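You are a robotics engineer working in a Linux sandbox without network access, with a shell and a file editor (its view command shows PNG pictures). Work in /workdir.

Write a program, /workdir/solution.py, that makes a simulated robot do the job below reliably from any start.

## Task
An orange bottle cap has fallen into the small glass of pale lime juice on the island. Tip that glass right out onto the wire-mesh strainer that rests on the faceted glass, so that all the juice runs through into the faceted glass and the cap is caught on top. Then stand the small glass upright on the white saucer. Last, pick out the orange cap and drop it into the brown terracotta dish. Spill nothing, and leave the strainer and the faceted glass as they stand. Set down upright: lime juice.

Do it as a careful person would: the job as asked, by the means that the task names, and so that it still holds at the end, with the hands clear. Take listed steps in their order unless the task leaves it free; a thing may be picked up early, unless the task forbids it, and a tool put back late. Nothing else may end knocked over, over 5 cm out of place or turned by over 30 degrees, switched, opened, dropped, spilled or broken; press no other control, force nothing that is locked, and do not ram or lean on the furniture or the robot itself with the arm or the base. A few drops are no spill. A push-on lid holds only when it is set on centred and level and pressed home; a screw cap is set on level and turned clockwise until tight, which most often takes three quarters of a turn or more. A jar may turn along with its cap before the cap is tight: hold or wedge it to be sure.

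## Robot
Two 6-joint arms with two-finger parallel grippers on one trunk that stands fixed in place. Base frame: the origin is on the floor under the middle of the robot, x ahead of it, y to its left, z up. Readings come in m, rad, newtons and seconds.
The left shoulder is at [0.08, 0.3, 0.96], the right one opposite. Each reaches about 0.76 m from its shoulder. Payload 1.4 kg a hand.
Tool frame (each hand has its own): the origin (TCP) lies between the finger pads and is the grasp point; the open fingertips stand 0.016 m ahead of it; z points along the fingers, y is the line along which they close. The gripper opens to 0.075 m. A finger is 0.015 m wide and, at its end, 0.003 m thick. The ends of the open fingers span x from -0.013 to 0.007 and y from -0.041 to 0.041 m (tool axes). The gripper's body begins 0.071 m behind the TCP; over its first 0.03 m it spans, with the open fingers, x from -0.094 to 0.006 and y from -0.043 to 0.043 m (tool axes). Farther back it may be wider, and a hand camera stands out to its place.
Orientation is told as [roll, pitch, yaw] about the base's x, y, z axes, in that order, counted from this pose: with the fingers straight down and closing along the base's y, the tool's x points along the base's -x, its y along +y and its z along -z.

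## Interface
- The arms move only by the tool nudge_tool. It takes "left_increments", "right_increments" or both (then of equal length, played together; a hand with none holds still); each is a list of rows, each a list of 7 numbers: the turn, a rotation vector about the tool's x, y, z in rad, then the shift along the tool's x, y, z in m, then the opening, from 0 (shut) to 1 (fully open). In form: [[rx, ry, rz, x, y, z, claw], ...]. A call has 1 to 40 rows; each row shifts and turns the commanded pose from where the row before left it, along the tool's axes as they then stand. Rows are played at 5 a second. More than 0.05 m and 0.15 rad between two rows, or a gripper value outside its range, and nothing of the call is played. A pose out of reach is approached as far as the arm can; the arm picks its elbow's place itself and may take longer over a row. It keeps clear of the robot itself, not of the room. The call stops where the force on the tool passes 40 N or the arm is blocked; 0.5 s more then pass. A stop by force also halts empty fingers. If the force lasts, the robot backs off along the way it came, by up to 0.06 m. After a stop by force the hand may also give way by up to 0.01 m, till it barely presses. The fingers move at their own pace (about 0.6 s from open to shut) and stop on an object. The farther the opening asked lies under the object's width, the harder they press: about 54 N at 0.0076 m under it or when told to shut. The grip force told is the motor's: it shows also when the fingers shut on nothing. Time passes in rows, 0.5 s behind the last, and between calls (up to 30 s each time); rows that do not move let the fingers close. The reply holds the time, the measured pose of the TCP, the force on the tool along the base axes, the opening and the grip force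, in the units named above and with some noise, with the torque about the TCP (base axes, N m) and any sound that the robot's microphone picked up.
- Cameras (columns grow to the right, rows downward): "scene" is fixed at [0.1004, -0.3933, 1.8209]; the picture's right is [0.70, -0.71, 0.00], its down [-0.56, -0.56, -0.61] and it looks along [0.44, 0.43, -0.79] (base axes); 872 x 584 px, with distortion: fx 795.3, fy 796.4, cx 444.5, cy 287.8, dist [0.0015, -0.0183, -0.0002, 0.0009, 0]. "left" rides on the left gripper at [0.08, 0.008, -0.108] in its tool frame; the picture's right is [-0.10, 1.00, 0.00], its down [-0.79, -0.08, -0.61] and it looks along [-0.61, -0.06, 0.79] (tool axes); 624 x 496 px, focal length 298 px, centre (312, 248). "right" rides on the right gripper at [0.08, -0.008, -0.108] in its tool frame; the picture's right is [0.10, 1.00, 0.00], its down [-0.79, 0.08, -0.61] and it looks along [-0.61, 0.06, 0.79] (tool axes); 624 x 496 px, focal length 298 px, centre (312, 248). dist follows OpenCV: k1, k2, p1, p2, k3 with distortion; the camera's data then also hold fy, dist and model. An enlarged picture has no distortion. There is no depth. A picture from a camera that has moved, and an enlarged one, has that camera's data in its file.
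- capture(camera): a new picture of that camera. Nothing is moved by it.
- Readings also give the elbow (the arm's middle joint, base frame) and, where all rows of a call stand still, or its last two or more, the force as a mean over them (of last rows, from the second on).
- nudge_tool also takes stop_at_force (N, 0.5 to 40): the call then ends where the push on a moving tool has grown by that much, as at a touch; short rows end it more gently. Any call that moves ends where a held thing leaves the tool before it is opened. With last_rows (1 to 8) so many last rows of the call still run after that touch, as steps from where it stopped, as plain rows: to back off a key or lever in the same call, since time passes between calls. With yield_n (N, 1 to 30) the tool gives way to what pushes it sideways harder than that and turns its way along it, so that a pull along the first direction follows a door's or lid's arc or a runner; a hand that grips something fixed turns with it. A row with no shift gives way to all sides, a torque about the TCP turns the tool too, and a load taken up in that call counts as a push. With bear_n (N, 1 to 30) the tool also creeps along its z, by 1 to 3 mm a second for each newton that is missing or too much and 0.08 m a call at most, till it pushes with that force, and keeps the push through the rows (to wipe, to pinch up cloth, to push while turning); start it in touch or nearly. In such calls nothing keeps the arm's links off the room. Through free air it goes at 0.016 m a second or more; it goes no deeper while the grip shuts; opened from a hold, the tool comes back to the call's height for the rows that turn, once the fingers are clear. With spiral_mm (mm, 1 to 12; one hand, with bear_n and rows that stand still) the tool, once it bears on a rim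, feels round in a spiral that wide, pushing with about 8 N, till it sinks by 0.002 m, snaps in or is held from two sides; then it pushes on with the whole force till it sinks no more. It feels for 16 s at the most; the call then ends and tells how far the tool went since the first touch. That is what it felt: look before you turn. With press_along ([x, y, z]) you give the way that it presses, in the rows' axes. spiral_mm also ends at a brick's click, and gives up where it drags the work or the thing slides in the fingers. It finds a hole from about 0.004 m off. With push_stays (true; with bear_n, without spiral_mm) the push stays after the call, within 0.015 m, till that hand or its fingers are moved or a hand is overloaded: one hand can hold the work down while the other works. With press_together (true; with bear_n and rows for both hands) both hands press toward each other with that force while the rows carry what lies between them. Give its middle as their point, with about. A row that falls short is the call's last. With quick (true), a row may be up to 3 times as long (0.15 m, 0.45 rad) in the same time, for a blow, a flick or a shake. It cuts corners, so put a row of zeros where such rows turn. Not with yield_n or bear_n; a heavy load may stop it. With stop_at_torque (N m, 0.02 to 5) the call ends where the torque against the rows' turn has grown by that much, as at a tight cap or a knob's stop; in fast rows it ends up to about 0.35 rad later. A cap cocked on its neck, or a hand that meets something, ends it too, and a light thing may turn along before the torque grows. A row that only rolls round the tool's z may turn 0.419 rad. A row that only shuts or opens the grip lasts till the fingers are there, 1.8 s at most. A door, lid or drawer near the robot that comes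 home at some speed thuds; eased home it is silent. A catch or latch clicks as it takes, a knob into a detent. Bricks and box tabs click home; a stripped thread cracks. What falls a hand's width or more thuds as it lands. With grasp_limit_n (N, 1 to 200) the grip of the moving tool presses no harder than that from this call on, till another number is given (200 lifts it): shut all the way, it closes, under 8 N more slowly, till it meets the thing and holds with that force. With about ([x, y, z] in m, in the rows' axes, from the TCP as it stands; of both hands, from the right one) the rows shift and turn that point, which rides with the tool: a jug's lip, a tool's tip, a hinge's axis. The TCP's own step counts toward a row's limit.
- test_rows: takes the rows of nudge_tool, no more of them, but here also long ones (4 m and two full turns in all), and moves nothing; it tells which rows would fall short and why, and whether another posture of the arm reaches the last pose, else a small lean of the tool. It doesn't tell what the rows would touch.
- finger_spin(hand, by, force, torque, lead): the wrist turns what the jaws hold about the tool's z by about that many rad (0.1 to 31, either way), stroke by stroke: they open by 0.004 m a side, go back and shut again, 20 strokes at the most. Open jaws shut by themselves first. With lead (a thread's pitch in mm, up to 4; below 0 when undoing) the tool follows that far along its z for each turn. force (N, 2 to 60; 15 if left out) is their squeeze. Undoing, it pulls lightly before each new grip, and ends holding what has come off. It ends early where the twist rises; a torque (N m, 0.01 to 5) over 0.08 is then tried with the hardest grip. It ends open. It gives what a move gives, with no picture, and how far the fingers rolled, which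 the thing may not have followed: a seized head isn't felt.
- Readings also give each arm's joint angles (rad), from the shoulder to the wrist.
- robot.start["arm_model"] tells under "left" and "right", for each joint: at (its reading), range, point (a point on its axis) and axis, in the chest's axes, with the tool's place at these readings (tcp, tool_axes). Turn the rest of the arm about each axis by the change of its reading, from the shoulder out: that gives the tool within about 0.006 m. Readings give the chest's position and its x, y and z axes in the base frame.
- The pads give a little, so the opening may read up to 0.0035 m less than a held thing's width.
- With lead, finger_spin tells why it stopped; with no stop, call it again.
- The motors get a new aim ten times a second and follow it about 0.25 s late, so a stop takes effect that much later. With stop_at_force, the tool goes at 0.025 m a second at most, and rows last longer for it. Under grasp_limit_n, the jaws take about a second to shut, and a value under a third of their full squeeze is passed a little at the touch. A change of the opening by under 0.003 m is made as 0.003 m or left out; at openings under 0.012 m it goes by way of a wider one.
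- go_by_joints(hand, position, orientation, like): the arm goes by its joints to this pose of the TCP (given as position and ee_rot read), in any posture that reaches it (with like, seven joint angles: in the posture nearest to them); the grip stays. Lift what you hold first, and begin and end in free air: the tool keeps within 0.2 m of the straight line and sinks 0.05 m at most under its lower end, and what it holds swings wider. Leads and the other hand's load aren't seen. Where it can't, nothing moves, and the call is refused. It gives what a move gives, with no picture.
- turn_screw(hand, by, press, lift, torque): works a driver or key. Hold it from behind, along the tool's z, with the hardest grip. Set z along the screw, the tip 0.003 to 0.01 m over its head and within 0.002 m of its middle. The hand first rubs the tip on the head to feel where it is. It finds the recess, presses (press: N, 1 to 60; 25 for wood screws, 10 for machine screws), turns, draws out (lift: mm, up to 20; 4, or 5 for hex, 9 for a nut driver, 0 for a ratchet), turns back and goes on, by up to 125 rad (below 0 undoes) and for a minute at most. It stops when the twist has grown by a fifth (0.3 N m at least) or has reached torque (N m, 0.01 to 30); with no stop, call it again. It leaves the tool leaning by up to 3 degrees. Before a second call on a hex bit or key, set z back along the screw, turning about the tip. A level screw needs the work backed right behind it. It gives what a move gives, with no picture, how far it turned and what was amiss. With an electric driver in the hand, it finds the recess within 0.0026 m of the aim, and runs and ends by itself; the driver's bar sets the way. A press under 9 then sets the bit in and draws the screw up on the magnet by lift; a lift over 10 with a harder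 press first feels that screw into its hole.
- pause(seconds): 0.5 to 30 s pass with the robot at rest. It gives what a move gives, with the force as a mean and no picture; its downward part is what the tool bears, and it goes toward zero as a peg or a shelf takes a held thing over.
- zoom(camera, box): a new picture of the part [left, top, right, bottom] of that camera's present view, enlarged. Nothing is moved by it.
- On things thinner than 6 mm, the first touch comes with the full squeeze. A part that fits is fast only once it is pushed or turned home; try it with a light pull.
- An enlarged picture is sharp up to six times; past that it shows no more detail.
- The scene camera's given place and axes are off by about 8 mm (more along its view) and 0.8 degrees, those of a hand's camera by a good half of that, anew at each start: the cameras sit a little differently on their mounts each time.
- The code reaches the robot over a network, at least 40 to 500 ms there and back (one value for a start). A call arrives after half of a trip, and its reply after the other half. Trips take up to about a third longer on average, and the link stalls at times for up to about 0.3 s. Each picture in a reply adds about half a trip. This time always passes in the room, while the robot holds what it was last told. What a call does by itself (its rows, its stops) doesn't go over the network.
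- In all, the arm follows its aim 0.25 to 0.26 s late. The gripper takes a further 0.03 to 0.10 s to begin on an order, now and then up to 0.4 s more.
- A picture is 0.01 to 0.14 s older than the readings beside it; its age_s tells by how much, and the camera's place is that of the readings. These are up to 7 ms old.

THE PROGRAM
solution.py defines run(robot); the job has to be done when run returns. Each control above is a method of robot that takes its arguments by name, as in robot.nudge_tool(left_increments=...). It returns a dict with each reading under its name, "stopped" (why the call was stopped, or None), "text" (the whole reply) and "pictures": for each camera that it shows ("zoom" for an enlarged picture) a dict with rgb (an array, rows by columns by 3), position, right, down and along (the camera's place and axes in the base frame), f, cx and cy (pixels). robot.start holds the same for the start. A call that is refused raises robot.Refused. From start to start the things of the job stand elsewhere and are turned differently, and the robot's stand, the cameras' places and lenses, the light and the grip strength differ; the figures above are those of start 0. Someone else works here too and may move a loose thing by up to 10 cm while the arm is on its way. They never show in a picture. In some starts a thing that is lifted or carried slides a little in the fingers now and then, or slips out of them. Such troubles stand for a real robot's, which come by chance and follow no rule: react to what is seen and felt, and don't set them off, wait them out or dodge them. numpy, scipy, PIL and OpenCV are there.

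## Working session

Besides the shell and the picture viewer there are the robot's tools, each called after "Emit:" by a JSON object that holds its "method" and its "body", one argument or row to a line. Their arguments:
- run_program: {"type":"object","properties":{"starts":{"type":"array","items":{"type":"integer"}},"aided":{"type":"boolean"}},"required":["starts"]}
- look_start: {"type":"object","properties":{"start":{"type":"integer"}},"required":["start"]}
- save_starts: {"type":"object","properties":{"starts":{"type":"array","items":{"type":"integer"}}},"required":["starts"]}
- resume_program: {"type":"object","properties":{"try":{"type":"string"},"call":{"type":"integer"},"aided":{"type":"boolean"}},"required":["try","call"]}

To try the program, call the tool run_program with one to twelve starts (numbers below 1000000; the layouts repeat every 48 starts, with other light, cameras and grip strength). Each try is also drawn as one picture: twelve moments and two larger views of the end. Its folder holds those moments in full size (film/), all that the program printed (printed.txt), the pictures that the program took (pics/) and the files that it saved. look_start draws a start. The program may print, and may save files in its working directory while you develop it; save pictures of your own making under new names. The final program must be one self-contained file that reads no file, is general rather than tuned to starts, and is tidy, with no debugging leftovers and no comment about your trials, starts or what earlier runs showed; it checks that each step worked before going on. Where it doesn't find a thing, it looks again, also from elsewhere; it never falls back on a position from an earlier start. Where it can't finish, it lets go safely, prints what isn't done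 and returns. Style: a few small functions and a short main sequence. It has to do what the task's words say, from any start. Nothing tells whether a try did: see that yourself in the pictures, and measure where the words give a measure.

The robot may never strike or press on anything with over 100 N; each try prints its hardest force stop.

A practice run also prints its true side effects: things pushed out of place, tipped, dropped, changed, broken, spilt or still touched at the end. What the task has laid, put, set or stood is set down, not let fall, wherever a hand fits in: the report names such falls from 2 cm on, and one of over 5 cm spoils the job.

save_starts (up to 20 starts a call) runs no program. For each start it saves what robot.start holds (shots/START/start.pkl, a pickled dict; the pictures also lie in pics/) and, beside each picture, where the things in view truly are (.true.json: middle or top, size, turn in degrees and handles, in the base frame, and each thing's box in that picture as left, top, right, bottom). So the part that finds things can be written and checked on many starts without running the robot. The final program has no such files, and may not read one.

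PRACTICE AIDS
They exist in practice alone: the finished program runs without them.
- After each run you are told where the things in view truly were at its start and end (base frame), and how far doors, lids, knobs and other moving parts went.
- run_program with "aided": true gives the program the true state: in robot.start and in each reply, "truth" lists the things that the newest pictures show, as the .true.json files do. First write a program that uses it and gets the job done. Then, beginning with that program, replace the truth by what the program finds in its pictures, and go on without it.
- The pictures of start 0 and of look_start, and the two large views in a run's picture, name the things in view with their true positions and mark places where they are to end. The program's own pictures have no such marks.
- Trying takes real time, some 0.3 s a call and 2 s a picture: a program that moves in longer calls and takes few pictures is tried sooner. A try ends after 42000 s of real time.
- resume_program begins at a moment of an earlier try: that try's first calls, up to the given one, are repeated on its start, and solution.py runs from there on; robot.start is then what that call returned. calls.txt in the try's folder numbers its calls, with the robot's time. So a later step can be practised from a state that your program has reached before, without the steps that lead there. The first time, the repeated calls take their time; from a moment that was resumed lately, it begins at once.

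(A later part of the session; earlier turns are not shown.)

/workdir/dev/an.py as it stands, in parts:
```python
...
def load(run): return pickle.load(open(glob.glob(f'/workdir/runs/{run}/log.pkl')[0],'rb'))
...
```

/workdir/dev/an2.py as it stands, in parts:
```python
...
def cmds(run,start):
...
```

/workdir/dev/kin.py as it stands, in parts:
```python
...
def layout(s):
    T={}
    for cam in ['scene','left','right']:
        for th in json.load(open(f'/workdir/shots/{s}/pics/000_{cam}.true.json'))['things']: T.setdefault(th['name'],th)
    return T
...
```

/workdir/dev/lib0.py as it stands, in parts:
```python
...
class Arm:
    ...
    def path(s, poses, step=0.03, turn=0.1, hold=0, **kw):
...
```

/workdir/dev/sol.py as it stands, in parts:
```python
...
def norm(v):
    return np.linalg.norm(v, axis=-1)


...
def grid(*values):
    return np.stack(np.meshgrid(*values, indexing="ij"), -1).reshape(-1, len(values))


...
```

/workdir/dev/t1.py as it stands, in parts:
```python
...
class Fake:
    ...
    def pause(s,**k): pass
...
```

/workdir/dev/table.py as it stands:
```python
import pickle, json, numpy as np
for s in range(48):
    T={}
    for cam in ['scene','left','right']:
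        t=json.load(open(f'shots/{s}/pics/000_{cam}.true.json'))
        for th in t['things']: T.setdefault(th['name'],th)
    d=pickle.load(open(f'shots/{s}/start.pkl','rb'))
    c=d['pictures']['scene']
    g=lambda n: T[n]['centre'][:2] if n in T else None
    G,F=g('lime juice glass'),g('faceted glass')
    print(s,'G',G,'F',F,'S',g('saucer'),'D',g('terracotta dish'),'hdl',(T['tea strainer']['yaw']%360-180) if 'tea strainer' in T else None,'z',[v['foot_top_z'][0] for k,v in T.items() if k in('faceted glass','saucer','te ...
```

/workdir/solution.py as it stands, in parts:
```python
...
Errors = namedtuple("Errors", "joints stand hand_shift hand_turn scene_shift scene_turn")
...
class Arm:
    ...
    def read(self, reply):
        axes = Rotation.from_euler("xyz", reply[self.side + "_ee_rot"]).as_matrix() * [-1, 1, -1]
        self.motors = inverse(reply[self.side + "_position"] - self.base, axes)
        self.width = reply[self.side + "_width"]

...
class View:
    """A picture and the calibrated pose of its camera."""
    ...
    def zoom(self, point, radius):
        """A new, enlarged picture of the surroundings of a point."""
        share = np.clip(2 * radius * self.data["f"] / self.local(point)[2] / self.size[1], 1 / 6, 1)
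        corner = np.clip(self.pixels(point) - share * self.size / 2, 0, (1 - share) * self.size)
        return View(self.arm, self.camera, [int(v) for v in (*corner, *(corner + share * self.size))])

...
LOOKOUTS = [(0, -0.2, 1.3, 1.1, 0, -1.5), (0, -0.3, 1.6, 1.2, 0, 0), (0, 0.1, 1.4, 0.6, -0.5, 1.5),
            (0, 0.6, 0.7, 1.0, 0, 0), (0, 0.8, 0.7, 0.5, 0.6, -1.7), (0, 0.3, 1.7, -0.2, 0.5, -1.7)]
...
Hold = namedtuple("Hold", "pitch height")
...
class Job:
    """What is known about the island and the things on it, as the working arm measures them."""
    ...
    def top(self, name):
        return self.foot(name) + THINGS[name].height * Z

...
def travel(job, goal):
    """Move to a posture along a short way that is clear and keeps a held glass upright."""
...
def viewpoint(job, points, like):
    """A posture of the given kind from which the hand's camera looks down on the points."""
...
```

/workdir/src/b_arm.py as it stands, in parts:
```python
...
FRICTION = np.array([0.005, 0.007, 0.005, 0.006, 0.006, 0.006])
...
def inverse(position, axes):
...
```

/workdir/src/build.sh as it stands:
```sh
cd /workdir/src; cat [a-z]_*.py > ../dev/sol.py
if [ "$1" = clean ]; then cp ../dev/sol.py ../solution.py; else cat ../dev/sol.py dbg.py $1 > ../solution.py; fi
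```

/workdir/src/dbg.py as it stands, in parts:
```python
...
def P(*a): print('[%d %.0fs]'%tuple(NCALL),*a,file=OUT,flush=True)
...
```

```bash
cd /workdir/src; cat e_look.py f_glass.py z_main.py dbg.py
```

```text
# ------------------------------------------------------------------ finding things

def record(job, view, name, seen):
    """Note where a thing stands, from the place of its top in a view."""
    ray = seen - view.place
    job.spots[name] = (seen + ray * (job.table + THINGS[name].height - seen[2]) / ray[2]) * [1, 1, 0]


def search(job, view, name):
    """Look for a thing in all of a view. Gives the close-up that confirms it and its place there."""
    thing = THINGS[name]
    tiles = [tile for tile in grid(span(0.25, 0.1) + 0.58, span(0.6, 0.1) - 0.05, [job.table + thing.height])
             if min(norm(tile - base) for base in BASES.values()) < 0.8 and view.local(tile)[2] > 0.1]
    found = [view.match(thing, view.match(thing, tile, 0.052)[1], 0.004, 0.04) for tile in tiles]
    for score, place in sorted(found, key=lambda match: -match[0])[:3]:
        if score > 0.2 and view.shows(place):
            close = view.zoom(place, 0.15 if name == "strainer" else 0.1)
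            score, place = close.match(thing, place, 0.006, 0.04)
            if name == "strainer":
                wires, bearing_seen = close.handle(place)
                if min(score, wires + 0.1) < 0.36:
                    continue
                job.handle = bearing_seen
            if score >= 0.36:
                record(job, close, name, place)
                return close, place
    return None


def still_there(job, name, camera="scene"):
    view = View(job.arm, camera)
    if not view.shows(job.top(name)):
        return False
    if camera == "scene":
        view = view.zoom(job.top(name), 0.1)
    score, place = view.match(THINGS[name], job.top(name), 0.002, 0.004)
    return score > 0.25


def locate(job, name):
    """Find a thing with the scene camera or else, from several sides, with the hand's camera."""
    if search(job, View(job.arm, "scene"), name):
        return
    last_seen = [job.top(name)] * 2 if name in job.spots else []
    for count, point in enumerate([*last_seen, *grid([0.48, 0.66], [-0.35, -0.1, 0.15], [job.table])]):
        travel(job, viewpoint(job, [point], LOOKOUTS[count % 3]))
        if any(search(job, View(job.arm, camera), name) for camera in (job.arm.side, "scene")):
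            return
    raise Trouble(f"the {name} is nowhere to be seen")


def fingertip_rays(views):
    """Towards the open fingertips, in camera axes: they alone are dark in every picture."""
    view = views[0]
    brightest = np.max([each.data["rgb"][..., 1] for each in views], 0)
    rays = []
    for column, row in view.pixels(placed(FINGERTIPS, *view.tool)).astype(int) - [50, 40]:
        window = brightest[row:row + 80, column:column + 100]
        patches = cv2.connectedComponents(cv2.threshold(window, 0, 1, cv2.THRESH_BINARY_INV | cv2.THRESH_OTSU)[1])[1]
        rows, columns = np.nonzero(patches == np.bincount(patches[patches > 0]).argmax())
        rays.append(view.ray(column + columns[rows <= rows.min() + 1].mean(), row + rows.min()) @ view.axes)
    return np.array(rays)


def adjust(job, sightings, hand_view, tips=None):
    """Fit the errors, the island's height and the things' places to (view, name, seen) sightings."""
    names, views = list(job.spots), {hand_view, *(view for view, _, _ in sightings)}
    usual = np.concatenate(USUAL_ERRORS)

    def misfit(x):
        *errors, rest = np.split(x, np.cumsum([len(part) for part in USUAL_ERRORS]))
        job.arm.errors, job.table = Errors(*errors), rest[0]
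        job.spots = {name: np.r_[xy, 0] for name, xy in zip(names, rest[1:].reshape(-1, 2))}
        for view in views:
            view.correct(job.arm.errors)
        parts = [x[:len(usual)] / usual, [(job.table - 0.92) / 0.015]]
        for view, name, seen in sightings:
            expected = view.local(job.top(name))
            parts += [(unit(expected) * norm(seen) - seen) / 0.0005, [(norm(expected) / norm(seen) - 1) / 0.01]]
        if tips is not None:
            parts += list((unit(hand_view.local(placed(FINGERTIPS, *hand_view.tool))) - tips) / 0.002)
        return np.concatenate(parts)

    guess = np.concatenate([*job.arm.errors, [job.table], *(job.spots[name][:2] for name in names)])
    return misfit(least_squares(misfit, guess, loss="soft_l1", f_scale=1.5, x_scale=0.01, ftol=1e-4).x)


def find_edge(job, views):
    """The island's near edge. From in front of the island, its outline is the slab's lower side."""
    offset, angle = grid(np.arange(0.1, 0.65, 0.003), span(50 * DEG, 0.7 * DEG)).T
    axes = turn(Z, angle)
    nearest = np.min([axes[..., 0] @ spot for spot in job.spots.values()], 0) - offset
    offset, axes = (part[(nearest > 0.02) & (nearest < 0.22)] for part in (offset, axes))
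    line = placed(grid([0], span(0.45, 0.02), [job.table]), offset[:, None] * axes[..., 0], axes)
    scores = sum(view.contrast("beige", line - SLAB * Z * (axes[..., 0] @ view.place < offset)[:, None, None],
                               -axes[:, None, :, 0], 0.005) for view in views)
    job.edge = offset[scores.argmax()], axes[scores.argmax(), :, 0]


def calibrate(job):
    """Find the things, and measure the arm's and the cameras' errors against them."""
    scene = View(job.arm, "scene")
    job.spots, fixed = {}, []
    for name in THINGS:
        found = search(job, scene, name)
        if found:
            fixed.append((found[0], name, found[0].local(found[1])))
    for name in THINGS.keys() - job.spots.keys():
        locate(job, name)

    def sight(view, reach):
        matches = {name: view.match(THINGS[name], job.top(name), reach, reach + 0.005)
                   for name in job.spots if view.shows(job.top(name))}
        return [(view, name, view.local(place)) for name, (score, place) in matches.items() if score > 0.38]

    views, sightings = [], []
    for like in LOOKOUTS:
        travel(job, viewpoint(job, [job.top(name) for name in ("strainer", *job.spots)], like))
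        views.append(View(job.arm, job.arm.side))
        sightings += sight(views[-1], 0.05 if len(sightings) < 6 else 0.02)
        adjust(job, fixed + sightings, views[0])
    tips = fingertip_rays(views)
    adjust(job, fixed + sightings, views[0], tips)
    for view in views:
        view.correct(job.arm.errors)
    sightings = [each for view in views for each in sight(view, 0.006)]
    misfit = adjust(job, fixed + sightings, views[0], tips)
    if len(sightings) < 8 or np.percentile(abs(misfit), 80) > 3:
        raise Trouble("the cameras do not agree on where things stand")
    scene.correct(job.arm.errors)
    find_edge(job, [scene, *views])


# ------------------------------------------------------------------ the glass

HOLDS = [Hold(pitch * DEG, height) for pitch, height in
         [(10, 0.033), (15, 0.033), (5, 0.033), (20, 0.033), (40, 0.033), (35, 0.036), (45, 0.036),
          (31, 0.045), (28, 0.052), (25, 0.058), (23, 0.062)]]
# Ways to pour, best first: the last tilt in degrees, the lip's height over the ring, and how far
# it stays short of the ring's middle.
POURS = [(130, 0.01, 0), (120, 0.01, 0), (120, 0.01, 0.005), (120, 0.016, 0.005), (114, 0.016, 0.005),
         (120, 0.023, 0.006), (114, 0.023, 0.008), (114, 0.032, 0.008)]
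RING_HEIGHT = 0.093
GLASS_FORCE = 200


def ring(job):
    """The middle of the strainer's ring."""
    return job.foot("strainer") + turn(Z, job.handle) @ [0.0015, 0, RING_HEIGHT]


def way_in(job, foot, hold):
    """Postures from a stand-off to a hold on a glass at `foot`, and last the lifted one."""
    arm = job.arm
    steep, high = max(hold.pitch, min(hold.pitch + 25 * DEG, 35 * DEG) * (hold.height < 0.04)), max(hold.height, 0.048)
    back, up, pitch = np.transpose([(0.065, high + 0.04, steep), (0.03, high + 0.015, steep), (0, high, steep),
                                    (0, (high + hold.height) / 2, (steep + hold.pitch) / 2),
                                    (0, hold.height, hold.pitch), (0, hold.height + 0.025, hold.pitch)])
    aside = span(50 * DEG, 5 * DEG)
    yaw = bearing(foot - arm.base) + aside
    q = arm.solve(placed(np.c_[-back - AHEAD, 0 * up, up], foot, turn(Z, yaw)), aim(pitch, yaw[:, None]))
    room = job.room(q, ignore=["glass"]).min(1)
    good = (arm.leeway(q).min(1) > 0) & (room > 0.008)
    return q[np.argmax(good + np.minimum(room, 0.02) - 0.01 * abs(aside))] if good.any() else None


def take_glass(job, suits):
    """Pick up the glass in the first hold that suits what comes next. False if none does."""
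    arm = job.arm
    for hold in HOLDS:
        way = way_in(job, job.foot("glass"), hold)
        if way is not None and suits(hold) is not None:
            break
    else:
        return False
    travel(job, way[0])
    if not (still_there(job, "glass") or still_there(job, "glass", arm.side)):
        raise Trouble("the glass is not where it was")
    arm.follow(way[:-1], 0.5)
    arm.settle(way[-2])
    arm.grip(0, GLASS_FORCE)
    if abs(arm.width - 0.056) > 0.006:
        raise Trouble("the fingers missed the glass")
    job.hold, job.last_spot = hold, job.spots.pop("glass")
    arm.play([way[-1]], 0.2)
    arm.settle(way[-1], 0.003, 2)
    return True


def set_down(job, foot):
    """Stand the held glass on a point and draw the hand back."""
    arm = job.arm
    way = way_in(job, foot - 0.002 * Z, job.hold)
    travel(job, way[-1])
    arm.play([way[-2]], 0.15)
    arm.settle(way[-2], tries=2)
    arm.grip(OPEN)
    job.hold, job.spots["glass"] = None, foot * [1, 1, 0]
    arm.play(way[-3::-1], 0.5)


def free_place(job, near, hold):
    """A place for the glass close to the island's edge, where the hand can hold it level."""
    offset, inward = job.edge
    along = np.cross(Z, inward)
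    for shift in sorted(span(0.3, 0.02), key=abs):
        foot = (offset + 0.085) * inward + (near @ along + shift) * along + job.table * Z
        if job.distance(foot + 0.08 * Z, ["glass"]) > 0.07 and all(
                way_in(job, foot, each) is not None for each in (hold, HOLDS[0], HOLDS[5])):
            return foot
    return None


def plan_pour(job, hold):
    """Postures that tip the glass about its lip, held low over the strainer, and last a raised one."""
    arm = job.arm
    toward, lip_side = grid(span(np.pi, 6 * DEG), span(120 * DEG, 6 * DEG)).T[..., None]
    lip_to_tcp = [-AHEAD, 0, hold.height] - turn(Z, lip_side) @ [0.027, 0, 0.072]
    for most, lift, nearer in POURS:
        tilts = np.r_[20, 40, 55, 68, 80, 92, np.linspace(100, most, 4), most]
        heights = lift + np.interp(tilts, [20, 40, 55, 75, 90, 110], [0.08, 0.05, 0.03, 0.012, 0.003, 0])
        heights[-1] += 0.025
        backs = np.interp(tilts, [55, 100], [0.01, 0.017 + 0.15 * lift])
        middle = ring(job) - nearer * unit(ring(job) - arm.base)
        lips = placed(np.c_[-backs, 0 * backs, heights], middle, turn(Z, toward[:, 0]))
        glass = turn(Z, toward) @ turn(Y, tilts * DEG) @ turn(Z, -lip_side)
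        q = arm.solve(lips + (glass @ lip_to_tcp[..., None])[..., 0], glass @ aim(hold.pitch))
        q = q[arm.leeway(q).min(1) > 0]
        if len(q):
            hand_room = job.room(q, ignore=["glass"], width=0.058).min(1)
            good = (hand_room > 0.009) & (job.room(q, hold, ["glass"]).min(1) > 0.005)
            if good.any():
                return q[np.argmax(good + np.minimum(hand_room, 0.03) + 0.03 * np.minimum(arm.leeway(q).min(1), 0.3))]
    return None


def strain_juice(job):
    arm = job.arm
    if not take_glass(job, lambda hold: plan_pour(job, hold)):
        raise Trouble("no hold to pour with")
    pour = plan_pour(job, job.hold)
    travel(job, pour[0])
    View(arm,"right"); View(arm,"scene").zoom(job.top("strainer")+0.04*Z,0.13)
    arm.follow(pour[:3], 0.5)
    View(arm,"right"); View(arm,"scene").zoom(job.top("strainer")+0.04*Z,0.13)
    arm.follow(pour[2:6], 0.25)
    View(arm,"right"); View(arm,"scene").zoom(job.top("strainer")+0.04*Z,0.13)
    arm.follow(pour[5:-1], 0.15)
    arm.robot.pause(seconds=3)
    arm.play(pour[-1:], 0.2)
    arm.play(pour[1::-1], 0.6)


def stand_on_saucer(job):
    floor = job.foot("saucer") + 0.006 * Z
    if way_in(job, floor, job.hold) is None:
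        set_down(job, free_place(job, job.last_spot, job.hold))
        locate(job, "glass")
        if not take_glass(job, lambda hold: way_in(job, floor, hold)):
            raise Trouble("the saucer is out of reach")
    set_down(job, floor)


def run(robot):
    job = Job(robot)
    global GLASS_FORCE
    GLASS_FORCE=[12,25,200][int(robot.start['pictures']['scene']['position'][2]*1e4)%3]; print('force',GLASS_FORCE)
    for arm in job.arms.values():
        arm.play([np.r_[arm.q[0], arm.rest[1:]], arm.rest])
    calibrate(job)
    strain_juice(job)
    stand_on_saucer(job)
    seen=[]
    for i in range(2):
        seen.append(viewpoint(job,[job.top('strainer')],seen)); travel(job,seen[-1]); View(job.arm,'right').zoom(job.top('strainer'),0.06)
    travel(job, job.arm.rest)
    View(job.arm,'scene').zoom(job.top('strainer'),0.06)


# ======== dev only
import pickle, traceback, time, sys
np.set_printoptions(precision=1, suppress=True, linewidth=200)
LOG=[]; TR={}; JOB=[]; OUT=open('dbg.txt','w'); NCALL=[0,0.0]
def P(*a): print('[%d %.0fs]'%tuple(NCALL),*a,file=OUT,flush=True)
def plain(o): return {a:tuple(b) if isinstance(b,tuple) else b for a,b in vars(o).items() if a not in('arm','arms','scene','robot')}
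class Proxy:
    def __init__(s,r): s._r=r; TR.update({x['name']:x for x in r.start.get('truth') or []})
    def __getattr__(s,n):
        f=getattr(s._r,n)
        if n in('start','Refused'): return f
        def g(**k):
            r=f(**k); NCALL[0]+=1; NCALL[1]=r.get('t',NCALL[1]); T={x['name']:x for x in r.get('truth') or []}; TR.update(T)
            j=JOB[0]; st=[fr.name for fr in traceback.extract_stack() if fr.name not in('w','g','run','<module>','send','__init__')][-4:]
            extra=[l for l in r['text'].split('\n') if not l.startswith(('left','right','chest','t:'))]
            if n=='nudge_tool' and (r['stopped'] or extra): P('REPLY',r['stopped'],extra,st)
            LOG.append(dict(n=NCALL[0],call=n,kw=k,t=NCALL[1],truth=T,stack=st,reply={a:b for a,b in r.items() if a not in('truth','text')},
              state=pickle.dumps((plain(j),j.arm.side,{k_:plain(m) for k_,m in j.arms.items()}))))
            return r
        return g
_init=Job.__init__
def init(s,r): JOB.append(s); _init(s,r)
Job.__init__=init
def wrap(name,show=lambda r,*a,**k:r):
    f=globals()[name]
    def w(*a,**k):
        t=time.process_time()
        try: r=f(*a,**k)
        except Trouble as e: P(name,'TROUBLE',e); raise
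        P(name,[x for x in a if isinstance(x,str)],show(r,*a,**k),'%.1fs'%(time.process_time()-t)); return r
    globals()[name]=w
for n_,s_ in dict(still_there=None,take_glass=lambda r,j,*a,**k:(r,j.hold),set_down=None,locate=None,strain_juice=None,stand_on_saucer=None,
  search=lambda r,*a:bool(r),adjust=lambda r,j,s,*a:(len(s),abs(r).max().round(1),r.std().round(2)),
  calibrate=lambda r,j:(np.concatenate(j.arm.errors)*1000,round(j.table,4),'edge',round(j.spots['glass']@j.edge[1]-j.edge[0],3),round(bearing(j.edge[1])/DEG),'hdl',round(j.handle/DEG)),
  plan_pour=lambda r,j,h:r if r is None else (r[-2],'tilt',round(np.arccos(j.arm.pose(r[-2])[1][2]@glass_in_hand(h)[1][:,2])/DEG),'room',j.room(r,h,['glass'])*1000)).items():
    if n_ in globals(): wrap(n_,*([s_] if s_ else []))
_run=run
def run(robot):
    try: _run(Proxy(robot))
    except Exception: P(traceback.format_exc()); print('CRASH',traceback.format_exc().strip().split('\n')[-1])
    pickle.dump(LOG,open('log.pkl','wb'))
```

```bash
cd /workdir/dev; cat an.py; echo ------; cat t1.py; echo ------; cat t2.py; echo -----; cat kin.py | head -60; echo ----; cat an4.py; cat mont.py; ls ../runs | tail -20; ls ../runs/011_start2 ../runs/011_start2/pics | head -60
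```

```text
import sys,pickle,glob
from sol import *
np.set_printoptions(precision=1, suppress=True, linewidth=200)
def load(run): return pickle.load(open(glob.glob(f'/workdir/runs/{run}/log.pkl')[0],'rb'))
def job_of(e,robot=None):
    d,side,arms=pickle.loads(e['state']); j=Job.__new__(Job); vars(j).update(d); j.arms={}
    for s,v in arms.items():
        a=j.arms[s]=Arm.__new__(Arm); vars(a).update(v); a.errors=Errors(*a.errors); a.robot=robot
        if s+'_position' in e['reply']: a.read(e['reply'])
    j.arm=j.arms[side]; j.hold=j.hold and Hold(*j.hold); return j
class Rep:
    def __init__(s,e): s.e=e
    def capture(s,**k): return s.e['reply']
    zoom=capture
def view_of(e,j=None):
    j0=job_of(e,Rep(e)); v=View(j0.arm,e['kw']['camera'],e['kw'].get('box'))
    if j: v.correct(j.arm.errors)
    return v
def trace(run,a=0,b=9999):
    L=load(run); TR={}
    for i,e in enumerate(L):
        TR.update(e['truth']); j=job_of(e)
        if not a<=e['n']<=b or e['call'] in('capture','zoom') or 'strainer' not in j.spots or 'faceted glass' not in TR: continue
        if i+1<len(L): j.arm.slack=job_of(L[i+1]).arm.slack
        F=np.array(TR['faceted glass']['centre'])-0.045*Z; p,R=j.arm.pose(); T=e['truth']; o='%d %.0fs %s w%.1f'%(e['n'],e['t'],'/'.join(x[:6] for x in e['stack'][-2:]),j.arm.width*1e3)
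        if 'lime juice glass' in T:
            g=T['lime juice glass']; o+=' G %s tilt %d'%(((g['centre']-F)*1e3).round().astype(int),g['tilt'])
            if j.hold:
                f,A=glass_in_hand(j.hold); c=p+R@(f+0.036*A[:,2])-j.foot('strainer')
                o+=' err %s %d'%(((g['centre']-F-c)*1e3).round().astype(int),g['tilt']-round(np.arccos(R[2]@A[:,2])/DEG))
        if 'bottle cap' in T: o+=' cap %s %d'%(((T['bottle cap']['centre']-F)*1e3).round().astype(int),T['bottle cap']['tilt'])
        print(o)
if __name__=='__main__': trace(sys.argv[1],*map(int,sys.argv[2:]))
------
from sol import *
from kin import layout
import pickle,time,sys
from multiprocessing import Pool
np.set_printoptions(precision=2, suppress=True, linewidth=200)
class Fake:
    def __init__(s,n): s.start=pickle.load(open(f'../shots/{n}/start.pkl','rb'))
    def pause(s,**k): pass
def play(s,w,speed=1): s.motors=s.motors+w[-1]-s.q
Arm.play=play
def grip(s,o,f=0): s.width=o or 0.057
Arm.grip=grip
import sol,unittest.mock as M; sol.still_there=lambda *a:True; sol.View=M.MagicMock(); sol.locate=lambda *a:0
def setup(n):
    L=layout(n); j=Job(Fake(n)); j.table=L['faceted glass']['foot_top_z'][0]
    for a,b in dict(glass='lime juice glass',strainer='faceted glass',saucer='salt saucer',dish='terracotta dish').items(): j.spots[a]=np.r_[L[b].get('centre',L[b].get('top'))[:2],0]
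    j.handle=(L.get('tea strainer',{'yaw':140})['yaw']+180)*DEG
    ax=[t['axis'] for t in L.values() if t.get('moves')=='slides' and 'island' in t['name']]
    inward=unit(np.array(ax[0]))*np.sign(ax[0][0]) if ax else X
    if n==44: inward=turn(Z,-38*DEG)[:,0]
    j.edge=j.spots['glass']@inward-0.09,inward; j.arm.motors=j.arm.rest.copy(); return j
def one(n):
    j=setup(n); t=time.time(); o='%2d'%n
    try:
        strain_juice(j); h=j.hold; r=plan_pour(j,h); p,R=j.arm.pose(r[-2])
        o+=' hold %d tilt %d z %d'%(h.pitch/DEG+.5,np.arccos(R[2]@glass_in_hand(h)[1][:,2])/DEG+.5,1000*(p[2]-j.table))
        sd=sol.set_down; H=[]
        sol.set_down=lambda j,f:(H.append(round(j.hold.pitch/DEG)),sd(j,f)); stand_on_saucer(j); sol.set_down=sd; o+=' %s'%H
    except Exception as e: o+=' '+repr(e)
    return o+' %.0fs'%(time.time()-t)
if __name__=='__main__':
    with Pool(2) as p: R=p.map(one,range(48))
    print(*[r for r in R if "hold 10 tilt 130 z 148 [10, 31]" not in r],sep="\n")
------
import pickle,runpy,os,numpy as np,cv2
from vis import load
L=load(3); st=pickle.load(open('../shots/3/start.pkl','rb'))
class R:
    start=st
    def nudge_tool(s,**k): return dict(st,text='')
    def pause(s,**k): return st
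    def capture(s,camera): return dict(text='',pictures={camera:L[0]['pic'] if camera=='scene' else st['pictures'][camera]})
    def zoom(s,camera,box):
        c=dict(s.capture(camera)['pictures'][camera]); k=872/(box[2]-box[0]); c.pop('dist',0); c.pop('fy',0)
        c.update(rgb=cv2.resize(c['rgb'][box[1]:box[3],box[0]:box[2]],(872,584)),f=c['f']*k,cx=(c['cx']-box[0])*k,cy=(c['cy']-box[1])*k); return dict(text='',pictures={'zoom':c})
os.makedirs('/tmp/w',exist_ok=True); os.chdir('/tmp/w'); runpy.run_path('/workdir/solution.py')['run'](R()); os.system('grep -v REPLY dbg.txt | tail -30')
-----
import numpy as np, json
from scipy.spatial.transform import Rotation as Rot
UP, FORE, BEND, LINK, HAND, OFF = 0.264, 0.2522, 0.2402, 0.0738, 0.1667, 0.044
def rz(a): return Rot.from_rotvec(np.multiply.outer(a,[0,0,1.])).as_matrix()
def ry(a): return Rot.from_rotvec(np.multiply.outer(a,[0,1.,0])).as_matrix()
def ik(side,p,R):
    "batched. returns q(6), slack (m of stretch left), w5, w4, elbow, x0"
    base=np.array([0.06,0.3 if side=='left' else -0.3,0.96])
    z=R[...,2]; w5=p-HAND*z-OFF*R[...,0]
    d=w5-base; q1=np.arctan2(d[...,1],d[...,0])
    r=np.stack([np.cos(q1),np.sin(q1),0*q1],-1); t=np.stack([-np.sin(q1),np.cos(q1),0*q1],-1); Z=np.array([0,0,1.])
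    q5=np.arcsin(np.clip(-(z*t).sum(-1),-1,1))
    a=np.arctan2((z*r).sum(-1),z[...,2]); a=np.where(a<-1,a+2*np.pi,a)
    link=np.sin(a)[...,None]*r+np.cos(a)[...,None]*Z
    x0=np.cos(a)[...,None]*r-np.sin(a)[...,None]*Z
    q6=np.arctan2(-(x0*R[...,1]).sum(-1),(x0*R[...,0]).sum(-1))
    w4=w5-LINK*link; sh=base+0.02*r
    u=((w4-sh)*r).sum(-1); v=(w4-sh)[...,2]; D=np.hypot(u,v)
    e=np.arccos(np.clip((D*D-UP*UP-FORE*FORE)/(2*UP*FORE),-1,1))
    q2=np.arctan2(u,v)-np.arctan2(FORE*np.sin(e),UP+FORE*np.cos(e))
    q3=e+BEND; q4=a-q2-q3
    el=sh+UP*(np.sin(q2)[...,None]*r+np.cos(q2)[...,None]*Z)
    return np.stack([q1,q2,q3,q4,q5,q6],-1),UP+FORE-D,w5,w4,el,x0
def layout(s):
    T={}
    for cam in ['scene','left','right']:
        for th in json.load(open(f'/workdir/shots/{s}/pics/000_{cam}.true.json'))['things']: T.setdefault(th['name'],th)
    return T
if __name__=='__main__':
    import pickle,sys
    from lib0 import *
    for t,r in pickle.load(open('/workdir/runs/004_start7/log.pkl','rb')):
        if t in('pose','start'):
            for side in ['right']+(['left'] if t=='start' else []):
                q=ik(side,np.array(r[side+'_position']),ori(r[side+'_ee_rot']))[0]
                print(q-np.array(r[side+'_joint angles'])[[0,1,3,4,5,6]]+[0,0,0,0,np.pi/2,0])
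----
from an import *
def slips(run):
    L=load(run); TR={}; o=[]; last=None
    for i,e in enumerate(L):
        TR.update(e['truth']); j=job_of(e); T=e['truth']
        if e['call']!='nudge_tool' or not j.hold or 'lime juice glass' not in T or j.arm.width>0.07: continue
        if i+1<len(L): j.arm.slack=job_of(L[i+1]).arm.slack
        F=np.array(TR['faceted glass']['centre'])-0.045*Z; p,R=j.arm.pose(); g=T['lime juice glass']
        f,A=glass_in_hand(j.hold); c=p+R@(f+0.036*A[:,2])-j.foot('strainer'); d=(g['centre']-F-c)*1e3; dt=g['tilt']-round(np.arccos(R[2]@A[:,2])/DEG)
        if last is None or norm(d-last)>2.5: o.append('t%d:%d,%d,%d,%d°w%.1f'%(g['tilt'],*d.round(),dt,j.arm.width*1e3)); last=d
    c=TR['bottle cap']; print(run[4:],' '.join(o),'| cap',((c['centre']-F)*1e3).round(),c['tilt'])
if __name__=='__main__':
    for r in sorted(glob.glob('../runs/'+sys.argv[1]+'*')): slips(r[8:])
import sys
from PIL import Image, ImageDraw
def mont(files,out,cols=2,w=872,h=584):
    rows=(len(files)+cols-1)//cols
    W=Image.new('RGB',(w*cols,h*rows))
    for i,f in enumerate(files):
        im=Image.open(f).convert('RGB') if isinstance(f,str) else Image.fromarray(f)
        k=min(w/im.width,h/im.height); im=im.resize((int(im.width*k),int(im.height*k)),Image.LANCZOS)
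        if isinstance(f,str): ImageDraw.Draw(im).text((5,5),f[-30:],fill='red')
        W.paste(im,((i%cols)*w,(i//cols)*h))
    W.save(out,quality=92)
if __name__=='__main__':
    mont(sys.argv[5:],sys.argv[1],*map(int,sys.argv[2:5]))
006_start11
006_start18
006_start31
007_start0
007_start14
007_start23
007_start3
007_start40
007_start44
007_start45
007_start9
010_start2
011_start0
011_start10
011_start2
011_start23
011_start24
011_start26
011_start44
011_start9
../runs/011_start2:
calls.txt
dbg.txt
film
film.png
log.pkl
pics
printed.txt
solution.py

../runs/011_start2/pics:
000_left.json
000_left.png
000_right.json
000_right.png
000_scene.json
000_scene.png
004_scene.json
004_scene.png
005_zoom.json
005_zoom.png
006_zoom.json
006_zoom.png
007_zoom.json
007_zoom.png
009_zoom.json
009_zoom.png
013_right.json
013_right.png
016_right.json
016_right.png
018_right.json
018_right.png
021_right.json
021_right.png
025_right.json
025_right.png
028_right.json
028_right.png
033_scene.json
033_scene.png
034_zoom.json
034_zoom.png
052_right.json
052_right.png
053_scene.json
053_scene.png
054_zoom.json
054_zoom.png
058_right.json
058_right.png
059_scene.json
059_scene.png
060_zoom.json
060_zoom.png
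065_right.json
065_right.png
066_scene.json
066_scene.png
067_zoom.json
```

```bash
cd /workdir/dev; python3 table.py | head -60; python3 an4.py 011
```

```text
start0 t3:0,0,-1,0°w58.0 t19:-3,2,0,0°w58.0 t80:-2,0,3,0°w58.0 t120:-1,-3,2,0°w58.0 t21:-3,3,0,0°w58.0 t18:-2,0,0,0°w58.0 t1:0,0,-1,1°w58.0 t0:-2,0,2,0°w57.8 | cap [ 2.  2. 77.] 90
start10 t3:2,-1,0,0°w58.6 t21:0,-1,-3,1°w58.6 t69:0,-1,0,1°w58.6 t22:1,-1,-2,1°w58.4 t1:2,-2,1,1°w58.4 t3:0,-1,-1,1°w57.2 t1:-1,-2,1,0°w57.2 | cap [ 5.  4. 78.] 90
start2 t2:0,0,0,-1°w58.2 t40:0,-1,3,0°w58.2 t80:1,-3,2,0°w58.2 t1:1,-1,0,0°w58.2 t0:-1,-1,1,0°w57.6 | cap [-1.  1. 78.] 90
start23 t3:1,-1,-1,0°w58.1 t19:4,1,-4,0°w58.1 t100:2,2,-3,0°w58.1 t130:6,2,-4,0°w58.1 t17:2,1,-3,0°w58.1 t1:1,-1,-1,0°w58.1 t1:-1,0,2,0°w57.6 t1:0,-3,4,0°w57.4 | cap [ 4.  7. 77.] 90
start24 t3:1,-2,-1,0°w57.3 t25:-2,2,0,0°w57.3 t40:-1,-1,1,0°w57.3 t0:1,-2,-1,-1°w57.3 t1:0,-1,1,0°w57.0 | cap [ 3. -7. 78.] 91
start26 t3:-3,1,-1,0°w58.7 t21:-5,-3,2,1°w58.7 t20:-6,-1,0,0°w58.7 t2:-3,1,-1,1°w58.7 t1:-5,0,1,0°w57.8 | cap [-40.  46.  12.] 180
start44 t2:-2,-1,0,0°w57.8 t28:-5,-1,3,1°w57.8 t21:-2,-2,4,1°w57.8 t120:0,-1,-1,0°w57.8 t130:1,-1,-3,0°w57.8 t17:2,8,2,-4°w57.8 t11:8,-4,0,-5°w57.8 t5:8,-4,3,4°w57.8 t2:-2,-1,0,0°w58.6 | cap [ 6.  4. 78.] 90
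start9 t3:1,0,-1,0°w58.7 t21:-2,1,0,0°w57.8 t1:3,0,2,-1°w57.8 | cap [ 7.  7. 77.] 90Traceback (most recent call last):
  File "/workdir/dev/table.py", line 5, in <module>
    t=json.load(open(f'shots/{s}/pics/000_{cam}.true.json'))
                ~~~~^^^^^^^^^^^^^^^^^^^^^^^^^^^^^^^^^^^^^^^
FileNotFoundError: [Errno 2] No such file or directory: 'shots/0/pics/000_scene.true.json'
```

```bash
cd /workdir/dev; cat > tab2.py <<'E'
from kin import *
B={'L':np.array([.06,.3]),'R':np.array([.06,-.3])}
print('n  G(x,y)  F(x,y) hdl | rR: G F S D | rL: G F S D | z0')
for n in range(48):
    L=layout(n); P=[np.array(L[b].get('centre',L[b].get('top'))[:2]) for b in ['lime juice glass','faceted glass','salt saucer','terracotta dish']]
    h=(L.get('tea strainer',{'yaw':140})['yaw']+360)%360-180
    print(n,*(P[0]*100).round().astype(int),*(P[1]*100).round().astype(int),round(h),'|',*[round(100*np.linalg.norm(p-B['R'])) for p in P],'|',*[round(100*np.linalg.norm(p-B['L'])) for p in P],'|',L['faceted glass']['foot_top_z'][0])
E
python3 tab2.py; ls ../runs/011_start2/film
```

```text
n  G(x,y)  F(x,y) hdl | rR: G F S D | rL: G F S D | z0
0 51 -29 50 -10 -160 | 45 48 62 70 | 74 59 81 51 | 0.923
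1 54 -26 60 -4 52 | 48 60 66 73 | 74 64 93 61 | 0.914
2 53 -22 66 -1 -40 | 47 66 65 68 | 70 67 79 46 | 0.917
3 49 -25 49 -13 87 | 43 46 62 66 | 70 61 75 53 | 0.923
4 46 -22 43 2 20 | 41 49 55 60 | 66 46 84 40 | 0.92
5 44 -28 45 4 -110 | 38 52 53 65 | 69 47 84 40 | 0.925
6 54 -19 51 -6 -23 | 50 51 66 77 | 69 58 91 59 | 0.922
7 56 -28 57 -2 -12 | 50 58 63 73 | 76 60 82 57 | 0.921
8 53 -25 61 -5 111 | 48 60 65 77 | 73 65 84 56 | 0.927
9 53 -26 56 -16 37 | 47 52 64 80 | 73 69 90 57 | 0.921
10 57 -27 53 -4 1 | 51 54 69 77 | 77 58 86 59 | 0.914
11 46 -28 55 -5 -78 | 40 55 57 73 | 71 60 89 56 | 0.922
12 44 -12 45 20 136 | 42 63 62 72 | 57 40 67 56 | 0.918
13 41 -11 47 3 114 | 40 52 52 72 | 54 49 72 48 | 0.929
14 48 -26 46 0 -15 | 42 50 57 68 | 70 50 84 58 | 0.914
15 52 -14 53 4 -103 | 48 58 63 76 | 63 54 81 55 | 0.917
16 47 -25 42 -11 -152 | 41 41 59 64 | 69 55 78 50 | 0.912
17 55 -28 52 -9 -72 | 49 50 64 71 | 76 61 93 46 | 0.911
18 54 -30 48 -5 -66 | 48 49 64 64 | 76 55 90 40 | 0.929
19 56 -26 53 8 161 | 50 61 65 72 | 75 52 84 64 | 0.926
20 52 -30 58 -17 108 | 46 54 63 69 | 76 70 93 65 | 0.922
21 42 -17 44 -2 167 | 39 48 55 72 | 60 50 74 48 | 0.914
22 44 -23 54 -1 105 | 39 56 59 74 | 65 57 73 46 | 0.929
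23 42 -14 39 17 116 | 39 57 57 65 | 57 36 67 47 | 0.913
24 54 -18 66 4 -40 | 50 70 65 77 | 68 66 78 48 | 0.918
25 53 -18 53 -5 153 | 49 53 64 75 | 68 59 84 60 | 0.923
26 57 -12 65 14 57 | 54 74 67 82 | 66 61 87 51 | 0.913
27 48 -20 43 10 142 | 43 54 58 67 | 65 42 81 55 | 0.919
28 57 -15 66 2 148 | 53 68 64 71 | 68 66 86 53 | 0.923
29 54 -26 56 9 24 | 49 63 65 81 | 74 54 85 68 | 0.915
30 47 -23 42 5 63 | 42 50 59 66 | 67 44 80 38 | 0.919
31 54 -22 50 -4 84 | 48 51 65 77 | 71 56 79 53 | 0.924
32 55 -23 50 -3 31 | 49 52 64 75 | 72 55 76 47 | 0.917
33 52 -30 64 -16 -158 | 46 59 60 75 | 75 74 87 55 | 0.917
34 52 -22 48 -2 -8 | 47 51 62 75 | 69 54 75 59 | 0.93
35 43 -24 52 -10 -40 | 37 50 52 71 | 65 61 79 48 | 0.928
36 44 -30 45 -13 160 | 38 43 57 58 | 71 58 80 56 | 0.929
37 52 -23 57 2 1 | 47 60 60 67 | 70 58 77 43 | 0.918
38 57 -20 59 10 -63 | 52 66 65 78 | 72 56 91 57 | 0.915
39 55 -24 63 -2 -85 | 49 64 67 73 | 72 65 86 53 | 0.914
40 54 -13 58 8 -42 | 50 64 61 72 | 64 56 79 47 | 0.916
41 54 -27 62 -4 131 | 48 62 63 73 | 75 66 92 58 | 0.925
42 56 -18 52 10 -32 | 51 61 64 76 | 69 51 85 47 | 0.926
43 56 -20 68 1 -84 | 51 69 65 77 | 70 68 89 47 | 0.917
44 44 -34 59 -16 -40 | 38 55 49 77 | 74 70 94 73 | 0.917
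45 45 -21 48 -3 91 | 40 50 57 73 | 64 54 80 47 | 0.916
46 62 -21 57 -3 16 | 57 58 72 86 | 76 61 91 59 | 0.919
47 45 -27 52 -13 -40 | 39 50 54 64 | 69 63 84 52 | 0.916
00_0s.png
01_16s.png
02_32s.png
03_51s.png
04_65s.png
05_76s.png
06_89s.png
07_96s.png
08_114s.png
09_140s.png
10_144s.png
11_168s.png
```

View /workdir/runs/011_start2/film.png

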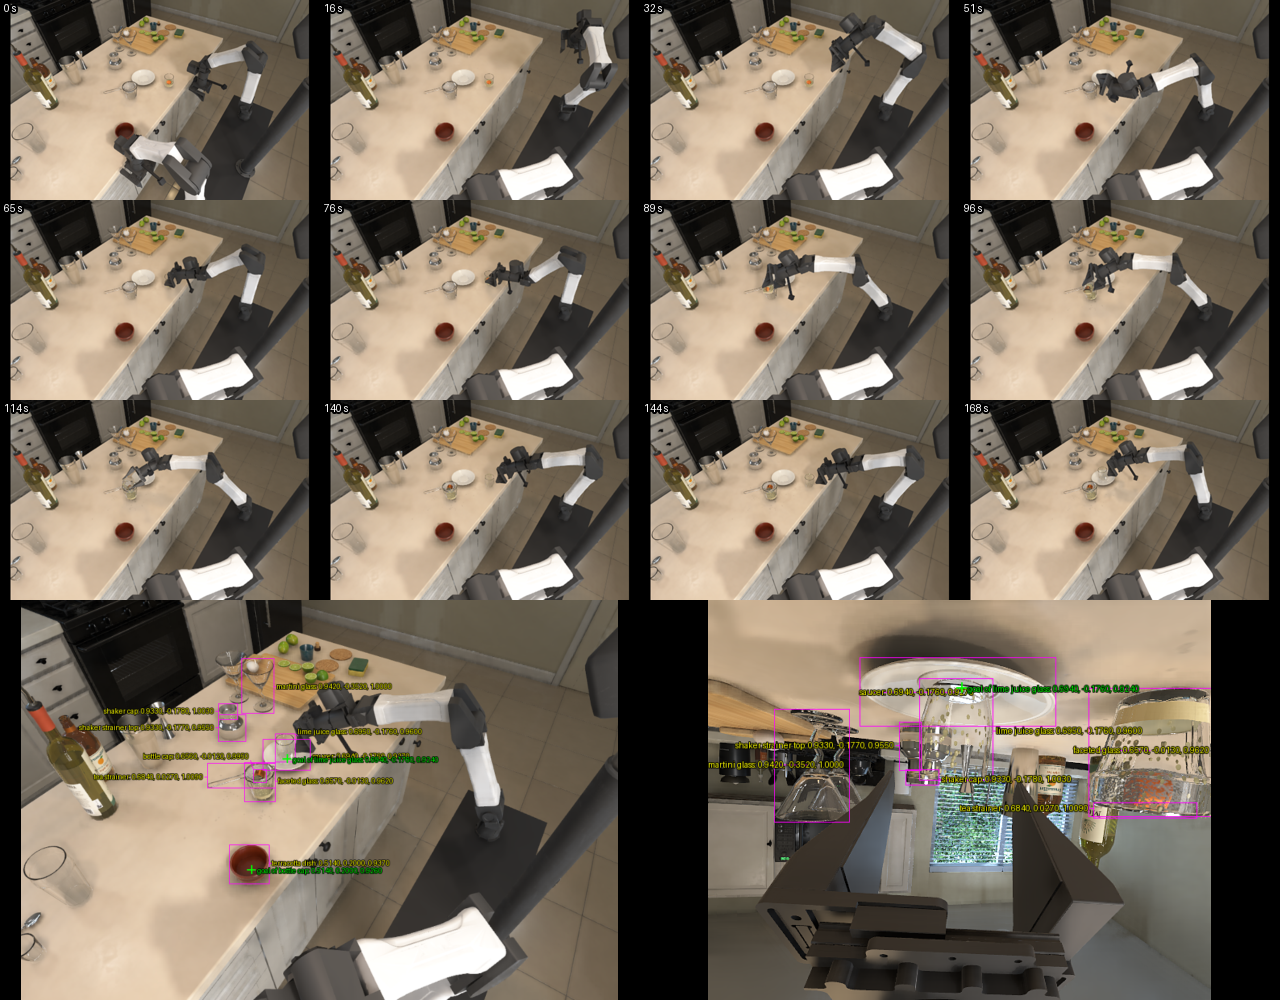

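```bash
cd /workdir/dev; python3 - <<'E'
from an import *
for r in ['011_start9','011_start2','011_start24']:
    L=load(r); TR={}
    for e in L: TR.update(e['truth'])
    print(TR['bottle cap']); print(TR['tea strainer'])
print(TR['terracotta dish'])
E
tail -3 ../runs/011_start9/calls.txt | cut -c1-200
cat > /workdir/src/mkres.py <<'E'
# usage: mkres.py bodyfile run:call ...   -> builds solution.py that restores the job and runs body(job)
import sys,pickle,base64,os
os.system('sh /workdir/src/build.sh'); sys.path.insert(0,'/workdir/dev')
from an import *
S=[]
for a in sys.argv[2:]:
    run,n=a.split(':'); L=load(run); i=[k for k,e in enumerate(L) if e['n']==int(n)][0]
    k=max(k for k in range(i+1) if 'right_position' in L[k]['reply'])
    S.append((np.r_[L[k]['reply']['right_position'],L[k]['reply']['left_position']],L[min(i+1,len(L)-1)]['state'],int(n)))
open('/workdir/solution.py','a').write('''
import base64
STATES=pickle.loads(base64.b64decode(%r))
%s
def _run(robot):
    job=Job(robot); here=np.r_[robot.start['right_position'],robot.start['left_position']]
    _,st,NCALL[0]=min(STATES,key=lambda s:norm(s[0]-here)); d,side,arms=pickle.loads(st); vars(job).update(d)
    for s,v in arms.items():
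        a=job.arms[s]; vars(a).update(v); a.errors=Errors(*a.errors); a.read(robot.start)
    job.arm=job.arms[side]; job.hold=job.hold and Hold(*job.hold); body(job)
'''%(base64.b64encode(pickle.dumps(S)),open(sys.argv[1]).read()))
E
cd /workdir/src; cat > body1.py <<'E'
def body(job):
    for i in range(2):
        travel(job,viewpoint(job,[job.top('strainer')],LOOKOUTS[i])); View(job.arm,'right').zoom(job.top('strainer'),0.06)
    travel(job, job.arm.rest)
    View(job.arm,'scene').zoom(job.top('strainer'),0.06)
    job.arm.robot.pause(seconds=1)
E
python3 mkres.py body1.py 011_start9:84 011_start2:87 011_start24:89
```

```text
{'name': 'bottle cap', 'centre': [0.571, -0.157, 0.998], 'size': [0.032, 0.031, 0.024], 'yaw': -140.0, 'tilt': 90, 'foot_top_z': [0.981, 1.014]}
{'name': 'tea strainer', 'centre': [0.604, -0.135, 1.012], 'size': [0.184, 0.065, 0.047], 'yaw': -142.0, 'tilt': 14, 'foot_top_z': [0.967, 1.057], 'handles': [[0.637, -0.11, 1.012]]}
{'name': 'bottle cap', 'centre': [0.656, -0.012, 0.995], 'size': [0.032, 0.031, 0.024], 'yaw': -151.0, 'tilt': 90, 'foot_top_z': [0.973, 1.017]}
{'name': 'tea strainer', 'centre': [0.684, 0.027, 1.009], 'size': [0.184, 0.065, 0.047], 'yaw': -123.0, 'tilt': 14, 'foot_top_z': [0.964, 1.054], 'handles': [[0.707, 0.061, 1.009]]}
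{'name': 'bottle cap', 'centre': [0.667, 0.038, 0.996], 'size': [0.032, 0.031, 0.024], 'yaw': 36.0, 'tilt': 91, 'foot_top_z': [0.975, 1.017]}
{'name': 'tea strainer', 'centre': [0.629, 0.012, 1.01], 'size': [0.184, 0.065, 0.047], 'yaw': 44.0, 'tilt': 14, 'foot_top_z': [0.965, 1.055], 'handles': [[0.6, -0.017, 1.01]]}
{'name': 'terracotta dish', 'centre': [0.544, 0.293, 0.938], 'size': [0.094, 0.092, 0.039], 'yaw': 169.0, 'tilt': 0, 'foot_top_z': [0.918, 0.957]}
82 155.7 s nudge_tool
83 157.1 s nudge_tool
84 159.4 s nudge_tool
```

Emit:
{"method": "resume_program", "body": {
  "try": "011_start9",
  "call": 84,
  "aided": true
}}

```text
start 9: the program ran to its end; ended at 176 s after 10 calls; force stops 0; side effects: none; picture: runs/012_start9/film.png
truly, at the start (base frame, m): lime juice glass middle [0.532, -0.257, 0.957], turned -90.0 degrees; faceted glass middle [0.564, -0.164, 0.966], turned -82.0 degrees; salt saucer top [0.702, -0.33, 0.927], turned 92.0 degrees; bottle cap middle [0.532, -0.257, 0.938], turned -90.0 degrees; terracotta dish middle [0.633, 0.253, 0.94], turned 30.0 degrees; tea strainer middle [0.603, -0.134, 1.012], turned -143.0 degrees; saucer middle [0.702, -0.33, 0.931], turned 92.0 degrees; right middle island unit door middle [0.5, -0.201, 0.513], turned to 0.0 degrees (shut 0.0, open 108.0)
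truly, at the end (base frame, m): lime juice glass middle [0.702, -0.331, 0.963], turned -108.0 degrees; faceted glass middle [0.564, -0.164, 0.966], turned -82.0 degrees; bottle cap middle [0.571, -0.157, 0.998], turned -140.0 degrees; terracotta dish middle [0.633, 0.253, 0.94], turned 30.0 degrees
truly, parts that move: right middle island unit door turns from 0 (shut) to 108 (open) degrees: 0 at the start, 0 to 0 on the way, 0 at the end; right island unit drawer slides from 0 (shut) to 475 (open) mm: 0 at the start, 0 to 0 on the way, 0 at the end
```

```bash
cd /workdir/dev; ls ../runs/012_start9/pics/*zoom.png | tail -3; python3 mont.py /tmp/m.jpg 3 560 420 $(ls ../runs/012_start9/pics/*zoom.png | tail -3); cat ../runs/012_start9/dbg.txt
```

```text
../runs/012_start9/pics/110_zoom.png
../runs/012_start9/pics/114_zoom.png
../runs/012_start9/pics/117_zoom.png
```

View /tmp/m.jpg

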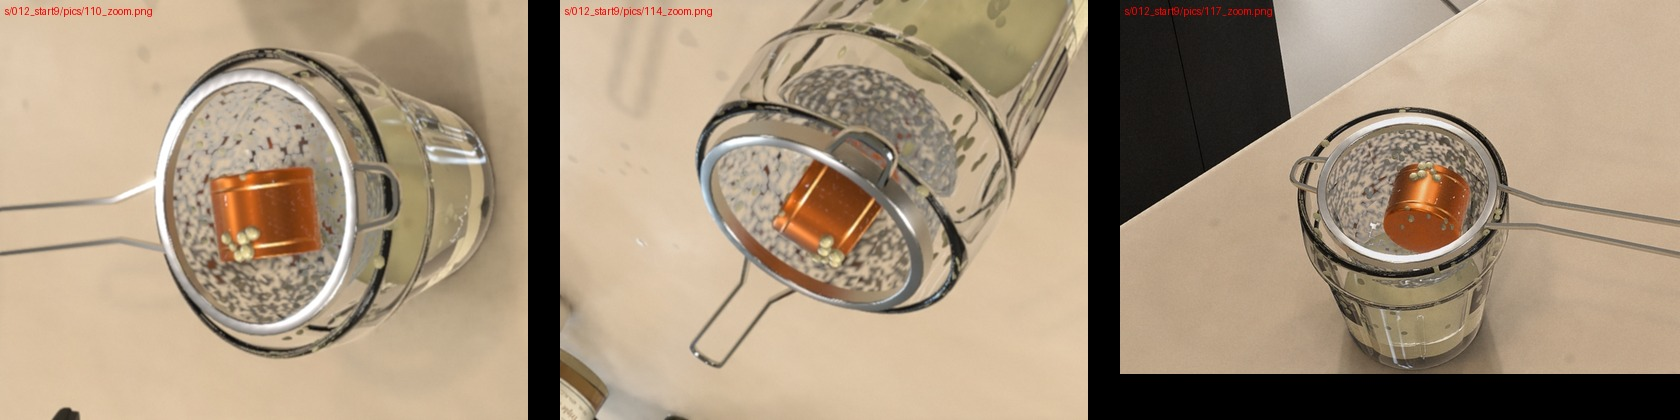

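```bash
cd /workdir/dev; cat an2.py; sed -n '30,50p' ../runs/011_start9/calls.txt | tr '\n' ';'
```

```text
from an import *
from mont import mont
def cmds(run,start):
    L=load(run); r=pickle.load(open(f'../shots/{start}/start.pkl','rb'))
    p=np.array(r['right_position'])-BASES['right']; R=Rotation.from_euler('xyz',r['right_ee_rot']).as_matrix()*[-1,1,-1]; out=[]
    for e in L:
        if 'right_increments' in e['kw']:
            C=[]
            for row in e['kw']['right_increments']: p=p+R@row[3:6]; R=R@turn(np.array(row[:3])); C.append((p,R))
            out.append((e['n'],np.array([c[0] for c in C]),np.array([c[1] for c in C]),job_of(e).arm.motors,job_of(e).arm.heading,e['reply']['right_force']))
    return out
if __name__=='__main__':
    m0=0
    for n,p,R,m,h,f in cmds(sys.argv[1],int(sys.argv[2])):
        print(n,' '.join('%3d%s'%(d,'+' if s>.5 else '-' if s<-.5 else ' ') for d,s in zip((inverse(p[-1],R[-1])-m)*1e3,h)),'|',' '.join('%4d'%d for d in np.clip((m-m0)*1e3,-99,99)),'|',m[1:3]); m0=m
    mont([e['reply']['pictures']['right']['rgb'] for e in load(sys.argv[1]) if e['call']=='capture' and e['kw']['camera']=='right'][:6],'m0.jpg',3,499,397)
30 66.5 s nudge_tool;31 68.2 s nudge_tool;32 69.2 s nudge_tool;33 74.9 s nudge_tool;34 77.1 s nudge_tool;35 78.0 s nudge_tool;36 78.8 s nudge_tool;37 79.0 s capture;38 79.2 s capture;39 79.5 s zoom;40 81.8 s nudge_tool;41 83.7 s nudge_tool;42 83.8 s capture;43 84.1 s capture;44 84.3 s zoom;45 87.1 s nudge_tool;46 89.6 s nudge_tool;47 92.0 s nudge_tool;48 92.2 s capture;49 92.4 s capture;50 92.7 s zoom;
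```

```bash
cd /workdir/dev; cat > an5.py <<'E'
from an2 import *
import matplotlib; matplotlib.use('Agg'); import matplotlib.pyplot as plt
D=[]
for s in [0,10,2,23,24,26,44,9]:
    C=cmds(f'011_start{s}',s)
    for a,b in zip(C,C[1:]):
        c0,c1=inverse(a[1][-1],a[2][-1]),inverse(b[1][-1],b[2][-1])
        want=c1-c0-FRICTION*(b[4]-a[4]); D.append((want,b[3]-a[3],b[4]-a[4],c1-b[3],c1-a[3]))
D=np.array(D)*1e3
f,ax=plt.subplots(2,6,figsize=(18,6.5))
for j in range(6):
    ax[0,j].scatter(D[:,0,j],D[:,1,j],c=abs(D[:,2,j]),s=8,cmap='coolwarm'); ax[0,j].set(xlim=(-20,20),ylim=(-20,20),title='want vs got j%d'%(j+1)); ax[0,j].grid()
    ax[1,j].scatter(D[:,4,j],D[:,1,j],c=abs(D[:,2,j]),s=8,cmap='coolwarm'); ax[1,j].set(xlim=(-30,30),ylim=(-20,20),title='cmd-prev vs got'); ax[1,j].grid()
plt.tight_layout(); plt.savefig('/tmp/p.png',dpi=85)
E
python3 an5.py
```

```text
Traceback (most recent call last):
  File "/workdir/dev/an5.py", line 2, in <module>
    import matplotlib; matplotlib.use('Agg'); import matplotlib.pyplot as plt
    ^^^^^^^^^^^^^^^^^
ModuleNotFoundError: No module named 'matplotlib'
```

View /tmp/p.png

```text
The path /tmp/p.png does not exist. Please provide a valid path.
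```

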